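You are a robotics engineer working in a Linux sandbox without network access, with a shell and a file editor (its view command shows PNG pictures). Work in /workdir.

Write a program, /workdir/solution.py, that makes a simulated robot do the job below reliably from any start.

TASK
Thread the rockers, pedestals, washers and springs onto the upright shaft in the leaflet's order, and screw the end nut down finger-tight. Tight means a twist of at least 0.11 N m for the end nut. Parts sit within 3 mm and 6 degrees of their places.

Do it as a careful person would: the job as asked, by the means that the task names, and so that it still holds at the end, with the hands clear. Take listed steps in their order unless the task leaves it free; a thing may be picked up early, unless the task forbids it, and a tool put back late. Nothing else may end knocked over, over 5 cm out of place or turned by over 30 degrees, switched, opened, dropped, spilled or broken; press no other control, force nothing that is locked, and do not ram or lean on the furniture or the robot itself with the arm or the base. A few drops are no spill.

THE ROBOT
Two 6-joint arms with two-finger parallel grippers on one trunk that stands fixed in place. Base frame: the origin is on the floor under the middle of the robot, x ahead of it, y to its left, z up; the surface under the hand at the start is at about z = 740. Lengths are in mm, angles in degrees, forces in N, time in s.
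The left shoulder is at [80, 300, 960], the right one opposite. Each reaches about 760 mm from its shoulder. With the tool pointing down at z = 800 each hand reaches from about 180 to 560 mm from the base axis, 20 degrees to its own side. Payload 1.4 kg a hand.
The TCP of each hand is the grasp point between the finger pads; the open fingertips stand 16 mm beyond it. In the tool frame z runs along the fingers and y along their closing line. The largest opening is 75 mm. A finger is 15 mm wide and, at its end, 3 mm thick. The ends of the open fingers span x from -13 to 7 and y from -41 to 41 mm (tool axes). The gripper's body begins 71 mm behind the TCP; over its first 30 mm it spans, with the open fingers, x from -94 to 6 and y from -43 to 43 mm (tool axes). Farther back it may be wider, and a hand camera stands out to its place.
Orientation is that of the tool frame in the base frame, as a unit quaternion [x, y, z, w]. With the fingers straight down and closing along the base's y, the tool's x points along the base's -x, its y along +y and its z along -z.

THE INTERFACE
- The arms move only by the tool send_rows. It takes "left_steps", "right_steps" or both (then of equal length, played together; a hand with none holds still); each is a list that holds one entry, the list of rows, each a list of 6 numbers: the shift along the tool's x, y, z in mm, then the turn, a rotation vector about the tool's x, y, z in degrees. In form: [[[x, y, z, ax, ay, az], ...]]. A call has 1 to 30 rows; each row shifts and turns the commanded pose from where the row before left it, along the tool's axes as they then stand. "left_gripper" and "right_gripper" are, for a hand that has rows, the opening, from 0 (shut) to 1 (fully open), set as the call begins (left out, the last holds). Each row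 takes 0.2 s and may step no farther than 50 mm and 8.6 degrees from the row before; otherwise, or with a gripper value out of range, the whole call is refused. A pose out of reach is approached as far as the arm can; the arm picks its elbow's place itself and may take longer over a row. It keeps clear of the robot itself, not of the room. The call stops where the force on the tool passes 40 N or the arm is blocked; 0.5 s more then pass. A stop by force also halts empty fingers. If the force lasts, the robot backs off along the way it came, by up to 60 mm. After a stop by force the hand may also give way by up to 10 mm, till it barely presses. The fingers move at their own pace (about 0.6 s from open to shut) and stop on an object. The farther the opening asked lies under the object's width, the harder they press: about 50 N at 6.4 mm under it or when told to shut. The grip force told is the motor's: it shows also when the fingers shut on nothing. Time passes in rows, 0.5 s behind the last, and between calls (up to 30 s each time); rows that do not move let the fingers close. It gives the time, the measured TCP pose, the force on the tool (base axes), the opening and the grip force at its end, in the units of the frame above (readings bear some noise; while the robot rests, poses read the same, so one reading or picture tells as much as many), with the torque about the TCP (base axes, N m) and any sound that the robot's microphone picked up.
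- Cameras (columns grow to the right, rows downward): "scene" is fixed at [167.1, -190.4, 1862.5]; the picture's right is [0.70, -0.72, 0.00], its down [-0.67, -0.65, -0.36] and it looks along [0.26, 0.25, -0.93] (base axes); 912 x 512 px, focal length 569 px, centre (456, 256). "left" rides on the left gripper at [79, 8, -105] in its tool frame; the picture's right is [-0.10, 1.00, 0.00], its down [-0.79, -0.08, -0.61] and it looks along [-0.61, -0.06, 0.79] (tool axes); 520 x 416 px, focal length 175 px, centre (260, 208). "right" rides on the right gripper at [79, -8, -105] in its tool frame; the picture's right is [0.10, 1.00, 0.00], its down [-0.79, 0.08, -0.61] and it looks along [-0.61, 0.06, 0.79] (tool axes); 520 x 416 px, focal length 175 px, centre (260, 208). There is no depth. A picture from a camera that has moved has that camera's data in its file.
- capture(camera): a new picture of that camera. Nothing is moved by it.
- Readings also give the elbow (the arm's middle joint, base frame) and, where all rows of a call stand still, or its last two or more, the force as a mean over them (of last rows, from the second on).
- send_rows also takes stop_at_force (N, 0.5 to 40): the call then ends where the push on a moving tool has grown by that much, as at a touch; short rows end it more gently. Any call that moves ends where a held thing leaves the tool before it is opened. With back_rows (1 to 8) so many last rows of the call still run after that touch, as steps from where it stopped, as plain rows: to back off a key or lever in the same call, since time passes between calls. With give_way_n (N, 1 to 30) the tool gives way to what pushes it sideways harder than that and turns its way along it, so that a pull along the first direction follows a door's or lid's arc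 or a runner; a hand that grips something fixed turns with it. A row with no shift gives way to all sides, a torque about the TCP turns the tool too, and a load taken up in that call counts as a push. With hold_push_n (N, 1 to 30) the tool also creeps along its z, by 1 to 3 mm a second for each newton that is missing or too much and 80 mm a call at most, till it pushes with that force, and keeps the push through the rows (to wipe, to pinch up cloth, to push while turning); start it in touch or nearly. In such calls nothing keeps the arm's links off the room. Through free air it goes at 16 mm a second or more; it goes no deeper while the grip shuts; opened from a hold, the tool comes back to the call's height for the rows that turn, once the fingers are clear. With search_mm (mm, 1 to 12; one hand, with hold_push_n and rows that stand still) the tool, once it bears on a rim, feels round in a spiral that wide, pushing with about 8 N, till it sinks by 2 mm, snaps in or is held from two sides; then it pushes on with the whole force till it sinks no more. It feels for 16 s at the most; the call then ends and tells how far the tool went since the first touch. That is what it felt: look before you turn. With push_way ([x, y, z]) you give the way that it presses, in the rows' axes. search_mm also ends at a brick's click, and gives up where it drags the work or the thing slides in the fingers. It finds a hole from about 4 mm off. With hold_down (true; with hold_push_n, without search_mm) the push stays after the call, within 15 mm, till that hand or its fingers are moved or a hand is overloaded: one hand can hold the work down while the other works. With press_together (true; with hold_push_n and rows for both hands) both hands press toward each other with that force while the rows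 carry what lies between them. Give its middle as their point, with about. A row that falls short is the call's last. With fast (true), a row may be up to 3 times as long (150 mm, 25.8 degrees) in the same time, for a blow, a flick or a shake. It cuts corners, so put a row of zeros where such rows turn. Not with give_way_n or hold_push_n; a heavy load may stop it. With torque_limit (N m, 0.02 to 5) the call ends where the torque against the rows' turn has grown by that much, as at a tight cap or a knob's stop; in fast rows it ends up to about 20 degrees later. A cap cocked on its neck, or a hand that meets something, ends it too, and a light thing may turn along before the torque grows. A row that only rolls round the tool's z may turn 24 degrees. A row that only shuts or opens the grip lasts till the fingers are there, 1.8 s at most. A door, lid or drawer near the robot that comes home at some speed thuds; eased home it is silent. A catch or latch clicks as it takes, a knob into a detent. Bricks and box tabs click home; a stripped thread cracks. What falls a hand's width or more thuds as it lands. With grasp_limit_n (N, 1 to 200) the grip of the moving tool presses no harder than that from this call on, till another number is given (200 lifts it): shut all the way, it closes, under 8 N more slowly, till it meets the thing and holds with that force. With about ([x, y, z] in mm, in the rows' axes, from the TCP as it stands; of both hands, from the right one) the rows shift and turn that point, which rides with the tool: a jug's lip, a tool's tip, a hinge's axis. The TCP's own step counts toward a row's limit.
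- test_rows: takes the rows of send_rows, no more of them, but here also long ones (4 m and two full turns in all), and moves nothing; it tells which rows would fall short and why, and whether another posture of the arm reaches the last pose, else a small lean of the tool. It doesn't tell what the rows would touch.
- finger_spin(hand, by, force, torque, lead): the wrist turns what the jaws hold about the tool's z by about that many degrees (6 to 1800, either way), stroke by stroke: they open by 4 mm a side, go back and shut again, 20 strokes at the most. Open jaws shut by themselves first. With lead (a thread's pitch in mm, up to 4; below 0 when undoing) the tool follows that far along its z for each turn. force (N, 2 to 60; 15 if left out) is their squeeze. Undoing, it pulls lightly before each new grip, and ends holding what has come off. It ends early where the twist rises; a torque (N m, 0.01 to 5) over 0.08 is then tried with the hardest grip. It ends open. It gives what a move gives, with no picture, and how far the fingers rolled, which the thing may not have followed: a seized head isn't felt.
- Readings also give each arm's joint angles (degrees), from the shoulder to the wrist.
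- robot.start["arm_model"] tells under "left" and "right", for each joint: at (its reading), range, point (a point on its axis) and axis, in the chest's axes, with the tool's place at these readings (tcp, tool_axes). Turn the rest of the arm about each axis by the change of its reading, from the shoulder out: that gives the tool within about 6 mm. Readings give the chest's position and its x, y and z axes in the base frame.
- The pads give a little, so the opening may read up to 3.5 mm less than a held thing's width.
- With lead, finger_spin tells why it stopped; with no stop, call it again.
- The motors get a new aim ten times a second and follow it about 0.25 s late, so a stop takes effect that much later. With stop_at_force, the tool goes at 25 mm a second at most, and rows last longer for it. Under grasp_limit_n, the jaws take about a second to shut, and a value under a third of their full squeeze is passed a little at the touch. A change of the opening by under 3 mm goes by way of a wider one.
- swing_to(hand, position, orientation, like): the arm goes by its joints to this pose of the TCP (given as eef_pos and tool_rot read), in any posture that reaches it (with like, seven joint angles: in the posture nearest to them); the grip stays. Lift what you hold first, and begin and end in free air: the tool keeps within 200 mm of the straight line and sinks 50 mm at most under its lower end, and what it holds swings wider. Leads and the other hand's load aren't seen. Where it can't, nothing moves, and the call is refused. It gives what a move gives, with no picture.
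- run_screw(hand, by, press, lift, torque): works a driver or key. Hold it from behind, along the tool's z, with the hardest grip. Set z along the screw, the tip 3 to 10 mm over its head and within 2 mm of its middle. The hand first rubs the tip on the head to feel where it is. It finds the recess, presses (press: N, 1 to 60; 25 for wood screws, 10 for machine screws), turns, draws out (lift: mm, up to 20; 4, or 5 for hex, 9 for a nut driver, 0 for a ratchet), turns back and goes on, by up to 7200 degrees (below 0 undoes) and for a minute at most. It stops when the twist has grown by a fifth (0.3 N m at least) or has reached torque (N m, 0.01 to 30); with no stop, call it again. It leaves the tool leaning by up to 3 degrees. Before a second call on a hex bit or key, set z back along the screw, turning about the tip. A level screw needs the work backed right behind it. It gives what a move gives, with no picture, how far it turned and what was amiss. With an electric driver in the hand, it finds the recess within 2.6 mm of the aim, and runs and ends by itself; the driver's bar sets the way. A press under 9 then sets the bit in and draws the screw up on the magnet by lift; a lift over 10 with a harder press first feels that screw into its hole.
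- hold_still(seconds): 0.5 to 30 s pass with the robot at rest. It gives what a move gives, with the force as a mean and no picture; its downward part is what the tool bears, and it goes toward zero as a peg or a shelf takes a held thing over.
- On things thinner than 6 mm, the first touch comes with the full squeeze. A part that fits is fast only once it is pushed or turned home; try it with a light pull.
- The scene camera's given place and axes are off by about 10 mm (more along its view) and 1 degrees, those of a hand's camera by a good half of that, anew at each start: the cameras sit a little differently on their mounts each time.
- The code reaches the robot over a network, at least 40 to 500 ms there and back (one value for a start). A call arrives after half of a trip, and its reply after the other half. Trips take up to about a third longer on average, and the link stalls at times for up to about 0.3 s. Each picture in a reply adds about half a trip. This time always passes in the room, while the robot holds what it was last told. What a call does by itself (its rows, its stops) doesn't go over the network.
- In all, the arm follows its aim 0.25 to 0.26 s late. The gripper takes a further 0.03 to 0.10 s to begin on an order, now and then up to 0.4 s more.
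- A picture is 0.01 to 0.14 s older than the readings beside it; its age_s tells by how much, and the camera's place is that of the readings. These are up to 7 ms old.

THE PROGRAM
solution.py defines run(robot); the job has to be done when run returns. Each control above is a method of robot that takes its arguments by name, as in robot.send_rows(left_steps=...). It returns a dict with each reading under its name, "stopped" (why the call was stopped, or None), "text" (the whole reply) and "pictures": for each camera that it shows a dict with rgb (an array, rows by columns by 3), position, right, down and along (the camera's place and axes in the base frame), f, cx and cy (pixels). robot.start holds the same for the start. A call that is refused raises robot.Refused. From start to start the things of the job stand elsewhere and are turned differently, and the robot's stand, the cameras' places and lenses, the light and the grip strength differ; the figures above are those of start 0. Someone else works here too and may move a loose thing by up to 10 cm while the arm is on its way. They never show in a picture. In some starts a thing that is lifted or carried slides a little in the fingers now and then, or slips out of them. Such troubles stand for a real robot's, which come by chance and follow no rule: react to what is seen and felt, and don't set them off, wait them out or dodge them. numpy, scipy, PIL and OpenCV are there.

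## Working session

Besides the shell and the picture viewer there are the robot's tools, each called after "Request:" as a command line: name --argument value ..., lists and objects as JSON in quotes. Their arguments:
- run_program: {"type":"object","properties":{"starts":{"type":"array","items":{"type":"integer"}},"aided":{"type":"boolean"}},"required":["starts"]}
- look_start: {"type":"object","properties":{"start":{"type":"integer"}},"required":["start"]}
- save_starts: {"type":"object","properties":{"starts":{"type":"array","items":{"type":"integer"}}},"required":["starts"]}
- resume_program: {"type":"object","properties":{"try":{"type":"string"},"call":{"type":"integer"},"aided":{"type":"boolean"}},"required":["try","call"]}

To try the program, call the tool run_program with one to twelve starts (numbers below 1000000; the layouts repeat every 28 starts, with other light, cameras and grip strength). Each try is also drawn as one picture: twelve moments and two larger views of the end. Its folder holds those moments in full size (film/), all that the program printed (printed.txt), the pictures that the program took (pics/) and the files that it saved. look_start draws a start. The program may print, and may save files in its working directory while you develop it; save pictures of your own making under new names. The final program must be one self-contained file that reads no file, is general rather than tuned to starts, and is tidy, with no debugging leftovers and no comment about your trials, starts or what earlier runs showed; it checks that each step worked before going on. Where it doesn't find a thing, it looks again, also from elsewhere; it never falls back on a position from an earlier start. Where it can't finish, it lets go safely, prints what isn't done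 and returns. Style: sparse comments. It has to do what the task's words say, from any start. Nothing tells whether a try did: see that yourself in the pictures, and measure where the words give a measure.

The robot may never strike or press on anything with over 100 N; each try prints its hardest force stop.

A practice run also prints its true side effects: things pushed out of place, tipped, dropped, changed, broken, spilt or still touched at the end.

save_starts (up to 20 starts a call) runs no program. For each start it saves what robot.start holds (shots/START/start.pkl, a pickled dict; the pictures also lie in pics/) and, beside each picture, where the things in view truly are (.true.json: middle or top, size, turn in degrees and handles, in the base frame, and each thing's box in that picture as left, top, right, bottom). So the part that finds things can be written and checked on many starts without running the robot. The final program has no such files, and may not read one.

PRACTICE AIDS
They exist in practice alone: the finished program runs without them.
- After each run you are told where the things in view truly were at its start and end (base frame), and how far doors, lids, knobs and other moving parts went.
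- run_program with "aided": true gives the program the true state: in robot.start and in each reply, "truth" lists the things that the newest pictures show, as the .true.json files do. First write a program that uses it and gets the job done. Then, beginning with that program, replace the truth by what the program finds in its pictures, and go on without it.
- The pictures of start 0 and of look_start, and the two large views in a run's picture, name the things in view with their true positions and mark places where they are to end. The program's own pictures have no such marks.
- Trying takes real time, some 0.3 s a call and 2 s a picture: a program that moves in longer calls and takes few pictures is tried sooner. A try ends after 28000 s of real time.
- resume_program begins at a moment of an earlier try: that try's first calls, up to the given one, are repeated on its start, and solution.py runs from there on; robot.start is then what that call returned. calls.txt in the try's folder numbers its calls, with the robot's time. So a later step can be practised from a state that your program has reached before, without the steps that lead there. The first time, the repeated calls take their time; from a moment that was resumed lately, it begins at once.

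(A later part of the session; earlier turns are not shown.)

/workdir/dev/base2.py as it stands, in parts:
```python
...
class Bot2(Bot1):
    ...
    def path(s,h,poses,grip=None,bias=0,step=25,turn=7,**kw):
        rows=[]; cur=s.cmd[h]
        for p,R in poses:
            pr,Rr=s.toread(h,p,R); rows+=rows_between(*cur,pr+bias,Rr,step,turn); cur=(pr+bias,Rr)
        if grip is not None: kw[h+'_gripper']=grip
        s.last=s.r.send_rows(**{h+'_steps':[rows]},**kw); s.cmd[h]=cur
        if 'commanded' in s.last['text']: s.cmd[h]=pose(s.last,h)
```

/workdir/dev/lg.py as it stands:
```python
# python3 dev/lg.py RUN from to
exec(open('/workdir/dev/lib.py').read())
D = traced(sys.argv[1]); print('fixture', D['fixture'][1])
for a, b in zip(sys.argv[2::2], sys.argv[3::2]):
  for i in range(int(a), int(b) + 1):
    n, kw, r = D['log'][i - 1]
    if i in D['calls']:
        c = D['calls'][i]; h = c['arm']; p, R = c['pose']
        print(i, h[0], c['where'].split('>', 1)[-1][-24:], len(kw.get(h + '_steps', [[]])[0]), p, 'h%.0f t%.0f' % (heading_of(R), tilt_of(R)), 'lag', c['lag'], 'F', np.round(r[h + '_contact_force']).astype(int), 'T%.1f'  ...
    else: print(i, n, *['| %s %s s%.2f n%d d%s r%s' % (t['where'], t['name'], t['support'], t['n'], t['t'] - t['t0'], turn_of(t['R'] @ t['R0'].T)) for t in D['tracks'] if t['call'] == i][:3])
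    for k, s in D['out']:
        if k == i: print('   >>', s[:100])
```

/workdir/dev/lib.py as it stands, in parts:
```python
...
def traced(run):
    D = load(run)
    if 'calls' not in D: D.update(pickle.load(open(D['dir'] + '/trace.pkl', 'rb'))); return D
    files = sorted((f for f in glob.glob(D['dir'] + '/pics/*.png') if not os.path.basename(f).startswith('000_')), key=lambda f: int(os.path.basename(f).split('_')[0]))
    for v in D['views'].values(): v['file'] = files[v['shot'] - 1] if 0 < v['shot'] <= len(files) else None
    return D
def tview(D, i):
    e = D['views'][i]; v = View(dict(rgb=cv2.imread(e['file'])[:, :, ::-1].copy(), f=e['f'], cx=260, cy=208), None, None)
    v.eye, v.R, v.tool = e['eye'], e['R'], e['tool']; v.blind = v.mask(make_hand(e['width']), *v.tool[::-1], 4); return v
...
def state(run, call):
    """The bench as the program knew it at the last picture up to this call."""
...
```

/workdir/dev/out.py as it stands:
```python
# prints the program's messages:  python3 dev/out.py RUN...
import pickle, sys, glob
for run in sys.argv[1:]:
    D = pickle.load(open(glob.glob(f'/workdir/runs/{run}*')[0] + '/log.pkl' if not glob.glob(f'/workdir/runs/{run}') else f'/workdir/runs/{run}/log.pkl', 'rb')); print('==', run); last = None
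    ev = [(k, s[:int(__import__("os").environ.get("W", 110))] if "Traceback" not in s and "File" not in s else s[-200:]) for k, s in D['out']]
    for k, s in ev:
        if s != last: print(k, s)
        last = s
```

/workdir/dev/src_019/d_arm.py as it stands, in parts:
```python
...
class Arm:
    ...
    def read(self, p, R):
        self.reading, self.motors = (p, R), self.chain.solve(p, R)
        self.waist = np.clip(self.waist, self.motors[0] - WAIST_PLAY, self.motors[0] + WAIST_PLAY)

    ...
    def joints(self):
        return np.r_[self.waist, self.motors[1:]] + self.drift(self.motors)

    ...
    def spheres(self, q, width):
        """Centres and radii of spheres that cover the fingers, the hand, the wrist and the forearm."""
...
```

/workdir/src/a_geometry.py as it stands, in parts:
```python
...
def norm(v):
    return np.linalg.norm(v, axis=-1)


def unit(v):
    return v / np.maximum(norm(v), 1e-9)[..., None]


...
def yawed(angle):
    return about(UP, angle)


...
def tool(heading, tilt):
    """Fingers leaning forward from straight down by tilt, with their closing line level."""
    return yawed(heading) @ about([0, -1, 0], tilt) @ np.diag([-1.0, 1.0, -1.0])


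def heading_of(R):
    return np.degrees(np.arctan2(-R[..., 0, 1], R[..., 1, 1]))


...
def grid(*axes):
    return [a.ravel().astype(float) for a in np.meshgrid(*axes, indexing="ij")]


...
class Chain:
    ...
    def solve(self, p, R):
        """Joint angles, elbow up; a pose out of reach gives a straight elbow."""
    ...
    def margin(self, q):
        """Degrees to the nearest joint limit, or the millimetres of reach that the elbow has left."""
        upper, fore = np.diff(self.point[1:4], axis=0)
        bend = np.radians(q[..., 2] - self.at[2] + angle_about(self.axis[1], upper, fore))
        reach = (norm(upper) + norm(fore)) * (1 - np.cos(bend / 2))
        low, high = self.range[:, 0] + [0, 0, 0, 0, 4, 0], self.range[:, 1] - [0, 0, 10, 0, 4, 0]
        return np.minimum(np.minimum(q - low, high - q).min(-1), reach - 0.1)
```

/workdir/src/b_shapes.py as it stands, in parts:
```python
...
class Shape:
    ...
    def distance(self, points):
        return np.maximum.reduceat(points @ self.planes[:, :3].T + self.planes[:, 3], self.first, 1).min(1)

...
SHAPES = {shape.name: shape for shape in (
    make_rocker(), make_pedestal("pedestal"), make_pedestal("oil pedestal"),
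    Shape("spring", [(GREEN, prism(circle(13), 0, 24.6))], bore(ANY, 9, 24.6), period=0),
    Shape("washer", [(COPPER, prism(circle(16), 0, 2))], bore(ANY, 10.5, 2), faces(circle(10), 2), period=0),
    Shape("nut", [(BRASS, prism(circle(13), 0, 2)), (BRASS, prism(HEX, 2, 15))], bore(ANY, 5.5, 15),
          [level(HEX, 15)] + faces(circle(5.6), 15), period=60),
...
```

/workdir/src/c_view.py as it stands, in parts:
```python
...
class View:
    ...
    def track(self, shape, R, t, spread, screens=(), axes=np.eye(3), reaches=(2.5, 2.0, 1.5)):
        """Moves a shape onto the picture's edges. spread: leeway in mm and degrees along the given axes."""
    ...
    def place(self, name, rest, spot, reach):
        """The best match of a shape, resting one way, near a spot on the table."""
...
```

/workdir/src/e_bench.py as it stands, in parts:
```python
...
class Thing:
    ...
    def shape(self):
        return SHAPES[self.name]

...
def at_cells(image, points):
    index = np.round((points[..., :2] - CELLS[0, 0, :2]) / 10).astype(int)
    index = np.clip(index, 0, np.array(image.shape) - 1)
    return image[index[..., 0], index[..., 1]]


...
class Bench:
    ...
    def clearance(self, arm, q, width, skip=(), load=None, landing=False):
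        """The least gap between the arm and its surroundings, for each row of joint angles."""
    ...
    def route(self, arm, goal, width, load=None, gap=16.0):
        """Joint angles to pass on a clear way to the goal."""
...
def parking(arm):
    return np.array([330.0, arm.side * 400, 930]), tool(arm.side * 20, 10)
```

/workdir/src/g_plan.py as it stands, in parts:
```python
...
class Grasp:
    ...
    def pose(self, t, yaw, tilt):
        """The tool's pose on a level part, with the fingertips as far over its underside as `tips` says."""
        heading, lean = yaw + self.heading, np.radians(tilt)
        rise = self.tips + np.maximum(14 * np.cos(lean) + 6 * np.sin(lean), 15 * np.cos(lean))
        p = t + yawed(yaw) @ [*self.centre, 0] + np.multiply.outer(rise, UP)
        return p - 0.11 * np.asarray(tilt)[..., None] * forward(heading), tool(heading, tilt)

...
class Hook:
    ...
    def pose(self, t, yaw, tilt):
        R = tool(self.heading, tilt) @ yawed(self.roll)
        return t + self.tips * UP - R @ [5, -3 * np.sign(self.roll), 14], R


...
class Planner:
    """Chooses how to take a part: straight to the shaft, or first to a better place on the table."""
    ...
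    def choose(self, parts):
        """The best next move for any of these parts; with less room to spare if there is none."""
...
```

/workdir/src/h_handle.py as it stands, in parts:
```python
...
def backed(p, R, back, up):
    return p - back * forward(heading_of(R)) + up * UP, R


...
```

```bash
cd /workdir; export OMP_NUM_THREADS=1; cat > /tmp/s.py <<'E'
exec(open('/workdir/dev/lib.py').read())
D,b=state('021_start3',738); pl=Planner(b); nut=[t for t in b.things if t.name=='nut'][0]
print([(t.name,t.t.round()) for t in b.things])
p=pl.choose([nut]); print(p.grasp,p.tilt,p.goal,pl.gap); a=p.arm
P,R=backed(*p.pose,0,45); q=a.solve(P,R); print(q, a.joints, a.width, [b.clearance(a,q[None],w) for w in (0,40,75)])
for w in (0,54):
    try: print(b.route(a,q,w))
    except Trouble as e: print(e)
steps = np.column_stack(grid([0, -70, -140], [0], [-60, 0, 60, 130])); Q=a.solve(P+steps@yawed(heading_of(R)).T,R); print(heading_of(R), np.c_[steps,a.margin(Q),b.clearance(a,Q,54)])
E
python3 /tmp/s.py
```

```text
[('fixture', array([570.,   5., 740.])), ('nut', array([706., -19., 740.])), ('rack', array([ 545., -251.,  740.]))]
Hook(heading=60, roll=-50, tips=np.float64(10.0), opening=0.0) 59.0 [-49.5 -49.5   0. ] -0.5
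[ 18.4  80.1  33.6  15.   55.3 -74.6] [30.9 23.  67.8 36.3 90.5  0.8] 53.8 [array([-0.1]), array([-0.1]), array([-0.1])]
no clear way for the right arm
no clear way for the right arm
91.54153898400969 [[   0.     0.   -60.     4.3  -23.2]
 [   0.     0.     0.     7.6   -0.1]
 [   0.     0.    60.     3.9   -0.6]
 [   0.     0.   130.    -0.1   -9.3]
 [ -70.     0.   -60.    18.2  -23.2]
 [ -70.     0.     0.    21.2   36.8]
 [ -70.     0.    60.    17.    40. ]
 [ -70.     0.   130.     3.1   40. ]
 [-140.     0.   -60.    22.6  -23.2]
 [-140.     0.     0.    25.2   36.8]
 [-140.     0.    60.    20.4   40. ]
 [-140.     0.   130.     5.9   40. ]]
```

```bash
cd /workdir; export OMP_NUM_THREADS=1; cat >> /tmp/s.py <<'E'
print(b.clearance(a,a.joints[None],54), a.pose[0], parking(a)[0])
for k in (5,6,9):
    qq=np.linspace(q,Q[k],9); print(b.clearance(a,qq,54), norm(a.place(qq)[0]-P))
c,r=a.spheres(q[None],54); d=b.fixture.shape.distance((c[0]-b.fixture.t)@b.fixture.R)-r; print(d.round(), c[0][d.argmin()], r[d.argmin()])
for th in b.stack: print(th.name, (th.shape.distance((c[0]-th.t)@th.R)-r).min().round(), end='; ')
print(at_cells(b.to_wall,c[0])-r)
E
python3 /tmp/s.py | tail -12
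```

```text
 [ -70.     0.   130.     3.1   40. ]
 [-140.     0.   -60.    22.6  -23.2]
 [-140.     0.     0.    25.2   36.8]
 [-140.     0.    60.    20.4   40. ]
 [-140.     0.   130.     5.9   40. ]]
[40.] [ 509.8  -31.9 1080.9] [ 330. -400.  930.]
[-0.1 -1.6  0.5  9.2 11.1 19.  28.4 36.7 36.8] [ 0.1  8.9 17.7 26.5 35.2 44.  52.7 61.4 70. ]
[-0.1 -1.4  0.1  8.7 13.  18.8 27.6 40.  40. ] [ 0.1 11.6 23.2 34.8 46.3 57.9 69.4 80.8 92.2]
[-0.1  0.5 13.2 28.5 35.9 35.9 36.1 36.4 36.8] [  0.1  18.1  35.9  53.7  71.3  88.7 106.  123.1 140. ]
[ 58.  54.  52.  46.  44.  42.  36.  50.  42.  44. 102.  98.  98.  92.  92.  84.  83.  96.  93.  97.  28.  61.  43.  71. 104.  46.  69.  82.  93. 102.  81.  83.  83. 125. 167.] [602.1 -35.9 875.8] 15.0
rocker 38.0; pedestal 32.0; rocker 10.0; washer 25.0; spring 24.0; washer 21.0; rocker -0.0; oil pedestal 15.0; rocker 1.0; washer 30.0; spring 32.0; washer 37.0; rocker 7.0; pedestal 32.0; rocker 5.0; washer 63.0; [122.3 130.4 131.  130.8 139.  138.8 146.  156.  153.  171.   82.5  80.4  81.   91.   89.   98.8  86.  106.   93.  111.  200.  150.  180.  165.9 125.9 142.9 174.8 156.8 148.9 140.9 178.8 144.8 230.7
 301.7 365.6]
```

```bash
cd /workdir; export OMP_NUM_THREADS=1; cat > dev/hov.py <<'E'
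# hover misfit against the in-hand offset:  python3 dev/hov.py RUN...
exec(open('/workdir/dev/lib.py').read())
rows=[]
for run in sys.argv[1:]:
    D=traced(os.path.basename(run)); TR=D['tracks']
    for T in TR:
        if T['where']!='hover' or 'pick' not in D['views'][T['call']]['where']: continue
        i=T['call']; nxt=[j for j in D['views'] if j>i and D['views'][j]['load']]
        if not nxt or any(i<j<nxt[0] for j in D['views']): continue
        j=nxt[0]; sh=SHAPES[T['name']]; v=tview(D,i)
        # the view was re-located after learning
        v.eye,v.R,v.tool=T['eye'],T['cam'],T['tool']
        k=0.6 if T['name']=='washer' else 1
        s=v.track(sh,T['R0'],T['t0'],[3*k,3*k,3*k,.6,.6,4 if sh.period else 0]); H=yawed(heading_of(v.tool[1])); d=H.T@(s.t-T['t0']); ray=H.T@unit(T['t0']-v.eye); perp=d-ray*(d@ray)
        L=[t for t in TR if t['call']==j and t['where']=='<genexpr>'][0]; w=tview(D,j); w.eye,w.R,w.tool=L['eye'],L['cam'],L['tool']; Hj=yawed(heading_of(w.tool[1]))
        s2=w.track(sh,L['R0'],L['t0'],[1.5,1,3.5,.5,.5,3 if sh.period else 0],axes=Hj); e=Hj.T@(s2.t-L['t0'])
        rows.append((perp[2],e[2],perp[0],e[0],d@ray,T['support'],s.support,s2.support,sh.name=='washer'))
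        if abs(perp[2])>2.5 or abs(e[2])>2.5: print(run[-7:],i,T['name'][:8],'s%.2f->%.2f'%(T['support'],s.support),'perp',perp,'ray %.1f'%(d@ray),'in hand',e,'s%.2f'%s2.support)
A=np.array(rows,float); print(len(A),'mean',A.mean(0),'sd',A.std(0)); print(np.corrcoef(A[:,:5].T).round(2).tolist()[:2], np.polyfit(A[:,0],A[:,1],1).round(2).tolist(), (A[:,1]-A[:,0]).std())
E
python3 dev/hov.py runs/021*
```

```text
start17 105 pedestal s0.76->0.77 perp [-1.   0.7 -1.5] ray 1.0 in hand [-0.7  0.4 -3. ] s0.90
start17 649 washer s0.91->0.91 perp [1.4 0.1 2.2] ray 1.9 in hand [-0.4 -0.1  2.9] s0.89
start17 672 nut s0.76->0.75 perp [ 0.5 -0.3  0.8] ray -2.4 in hand [ 0.3 -0.2  2.5] s0.87
start21 474 rocker s0.55->0.60 perp [1.2 4.3 2.4] ray -0.9 in hand [-0.9  0.3  2.7] s0.72
start21 574 rocker s0.66->0.65 perp [0.3 0.7 0.6] ray -2.3 in hand [0.2 0.7 2.7] s0.87
_start3 316 oil pede s0.36->0.78 perp [ 3.  -0.9  5.8] ray 0.3 in hand [ 2.7 -0.   5.2] s0.94
_start3 436 spring s0.74->0.76 perp [-1.1 -0.3 -1.5] ray 0.5 in hand [-1.9  1.2  3.3] s0.76
_start3 550 rocker s0.63->0.65 perp [0.2 0.7 0.3] ray -3.4 in hand [-2.3  0.2  2.8] s0.72
_start3 588 pedestal s0.68->0.75 perp [ 3.  -2.6  3.2] ray -2.6 in hand [ 1.9 -0.5  4.4] s0.71
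_start3 603 pedestal s0.76->0.77 perp [1.9 0.1 3.7] ray -1.1 in hand [ 1.8 -0.   2.6] s0.94
_start3 675 rocker s0.71->0.75 perp [ 0.9 -0.2  1.3] ray -2.0 in hand [-2.   0.   2.6] s0.87
65 mean [0.4 0.3 0.2 0.2 0.1 0.7 0.7 0.8 0.2] sd [1.2 1.6 0.8 1.4 1.9 0.1 0.1 0.1 0.4]
[[1.0, 0.72, 0.92, 0.26, -0.19], [0.72, 1.0, 0.69, 0.03, -0.37]] [0.97, -0.03] 1.1131193584753303
```

```bash
cd /workdir; export OMP_NUM_THREADS=1; python3 dev/hl.py 021_start17 287 296 | cut -c1-150; W=100 python3 dev/out.py 021_start17 | tail -22; python3 dev/lg.py 021_start17 958 968 | cut -c1-150;  W=100 python3 dev/out.py 021_start21 | tail -9
```

```text
287 l pick>settle>go h-81 t52 lag [-1. -1.  0.] w 44.3 
288 l pick>close_on>grip h-81 t52 lag [-1. -2.  0.] w 29.0 
289 l fetch>pick>go h-81 t52 lag [ 3. -1.  8.] w 0.0 est [ 34.4 172.4 807.4] true [ 32.4 172.6 740. ] t0 y-96
   >>   t=553.6 [] stopped in row 4 (left hand): the held thing left the too
   >> trouble: the left arm stopped: stopped in row 4 (left hand): the held 
290 l fit>recover>grip h-81 t52 lag [-1.  1. -4.] w 43.5  true [ 32.4 172.6 740. ] t0 y-96
291 l fit>recover>go h-81 t52 lag [-1.  1. -2.] w 43.5  true [ 32.4 172.6 740. ] t0 y-96
292 l ravel>sweep>anchor h-81 t52 lag [-1.  1. -1.] w 43.5  true [ 32.4 172.6 740. ] t0 y-96
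293 l ravel>sweep>anchor h-81 t52 lag [ 0. -0.  0.] w 43.5  true [ 32.4 172.6 740. ] t0 y-96
294 l ok_at>travel>sweep h-105 t0 lag [ 1. -1.  4.] w 74.4  true [ 32.4 172.6 740. ] t0 y-96
295 capture | fixture s0.71 d[-0.9  5.4 -0.3] r[ 0.2 -0.3  1.1] | rocker s0.73 d[ 1.4 -0.4  0.5] r[ 0.2  0.9 -2.7] | rocker s0.72 d[ 0.1 -0.3  0.5] r[
296 l ok_at>travel>sweep h-90 t0 lag [-0. -0. -2.] w 74.4  true [ 32.4 172.6 740. ] t0 y-96
867   stroke [18.1, 18.1, 18.1, 18.1, 18.1] 1014.6 [ 1.4 -0.1 -1. ] False
874   stroke [18.7, 18.7, 18.7, 18.7, 18.7] 1014.3 [ 1.5  0.6 -0.2] False
881   stroke [18.5, 18.5, 18.5, 18.5, 18.5] 1014.1 [ 1.5 -0.9  1.1] False
884   nut s0.49 1013.9 1013.9
889   stroke [18.4, 18.4, 18.4, 18.4, 18.4] 1013.9 [ 1.  -0.4  0.7] False
896   stroke [18.5, 18.5, 18.5, 18.5, 18.5] 1013.7 [1.7 1.3 0.8] False
903   stroke [18.6, 18.6, 18.6, 18.6, 18.6] 1013.5 [0.3 0.1 0.2] False
910   stroke [18.8, 18.8, 18.8, 18.8, 18.8] 1013.2 [ 1.1  0.9 -0.3] False
917   stroke [18.6, 18.6, 18.6, 18.6, 18.6] 1013.0 [1.4 0.9 0.3] False
920   nut s0.57 1012.8 1012.5
925   stroke [18.4, 18.4, 18.4, 18.4, 18.4] 1012.7 [ 0.6  0.8 -0.1] False
932   stroke [18.6, 18.6, 18.6, 18.6, 18.6] 1012.5 [ 1.  -0.1 -0. ] False
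939   stroke [18.9, 18.9, 18.9, 19.2, 20.1] 1012.3 [0.4 0.6 0.4] True
952   stroke [19.7, 19.7, 19.9, 20.4, 20.7, 20.7, 20.5, 20.1, 19.3, 18.6, 18.7] 1012.0 [ 1.8 -0.8  0.5] 
956   stroke [19.2, 20.4] 1012.0 [-3.4 -0.  -1.4] True
959   nut s0.61 1012.0 1011.9
965   t=1709.0 [] stopped in row 1 (left hand): the held thing left the tool; the commanded pose is now 
965 trouble: the left arm stopped: stopped in row 1 (left hand): the held thing left the tool; the comma
979   stroke [20.8, 21.0, 20.3, 19.1] 1012.0 [1.5 2.2 0.1] False
984   stroke [19.1, 20.6] 1012.0 [ 1.2 -1.9  1.9] True
991   stroke [18.5, 19.0, 19.8, 20.5] 1012.0 [ 0.4 -2.6  1.5] True
993   nut s0.84 1012.0 1011.6
fixture [520.2 105.5 740. ]
958 l go 2 [ 519.4  100.8 1032.2] h-20 t56 lag [-3.5  1.7  0.6] F [ 8 -3  2] T0.2 w 36.1 
959 capture | <genexpr> nut s0.54 n114 d[-0.1 -0.1  2.3] r[ 0.2 -0.1  0.5] | <genexpr> nut s0.61 n113 d[ 0.1 -0.2 -0.1] r[0.2 0.  0.5] | <genexpr> nut
   >>   nut s0.61 1012.0 1011.9
960 l grip 1 [ 520.4  103.9 1032.5] h-19 t56 lag [-5.1 -2.6  0.4] F [1 0 0] T0.1 w 18.6 
961 l swing>go 1 [ 521.7  105.  1032.7] h-23 t56 lag [-6.5 -3.9  0.2] F [ 2 -2  0] T0.5 w 18.5 
962 l swing>go 1 [ 522.2  104.6 1032.5] h-30 t56 lag [-6.7 -3.   0.3] F [-2 -1  0] T0.5 w 19.6 
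963 l swing>go 1 [ 522.9  104.8 1033.2] h-35 t56 lag [-7.  -2.6 -0.4] F [ 6 -4  0] T0.7 w 19.6 
964 l swing>go 1 [ 525.   100.9 1038. ] h-42 t58 lag [-8.5  1.6 -5.4] F [ 3 -2  0] T0.1 w 13.6 
965 l swing>go 1 [ 522.4  100.2 1039.2] h-44 t57 lag [-5.4  3.  -6.8] F [ 3 -1  1] T0.0 w 0.1 stopped in row 1 (left
   >>   t=1709.0 [] stopped in row 1 (left hand): the held thing left the tool; the commanded pose is now 
   >> trouble: the left arm stopped: stopped in row 1 (left hand): the held thing left the tool; the comma
966 l recover>let_go 1 [ 522.4  100.1 1039. ] h-44 t57 lag [0.  0.1 0.2] F [2 0 1] T0.0 w 0.1 
967 l recover>let_go>grip 1 [ 522.3  100.1 1039. ] h-44 t57 lag [0.1 0.1 0.2] F [ 2 -1  0] T0.0 w 32.7 
968 l recover>withdraw>go 7 [ 473.   144.2 1105. ] h-44 t57 lag [2.2 0.3 4.9] F [-1  0 -2] T0.1 w 32.7 
844   stroke [18.3, 18.3, 18.6, 18.6, 18.6] 1013.4 [-2.   2.8 -0.3] False
851   stroke [18.8, 18.8, 18.8, 18.8, 18.8] 1013.2 [-2.5  2.4  0.1] False
858   stroke [18.4, 18.4, 18.4, 18.4, 18.4] 1013.0 [-2.6  2.3  1.1] False
861   nut s0.83 1012.8 1012.7
866   stroke [18.7, 18.7, 18.7, 18.7, 18.7] 1012.7 [-2.9  2.5 -0.9] False
874   stroke [18.6, 18.6, 18.6, 18.6, 19.5] 1012.5 [-3.   1.7 -0.9] False
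878   stroke [19.4, 20.9] 1012.3 [-2.  -0.7 -0. ] True
885   stroke [19.4, 19.5, 19.4, 20.4, 20.8] 1012.1 [-3.2 -0.5 -0.5] True
887   nut s0.69 1012.0 1010.9
```

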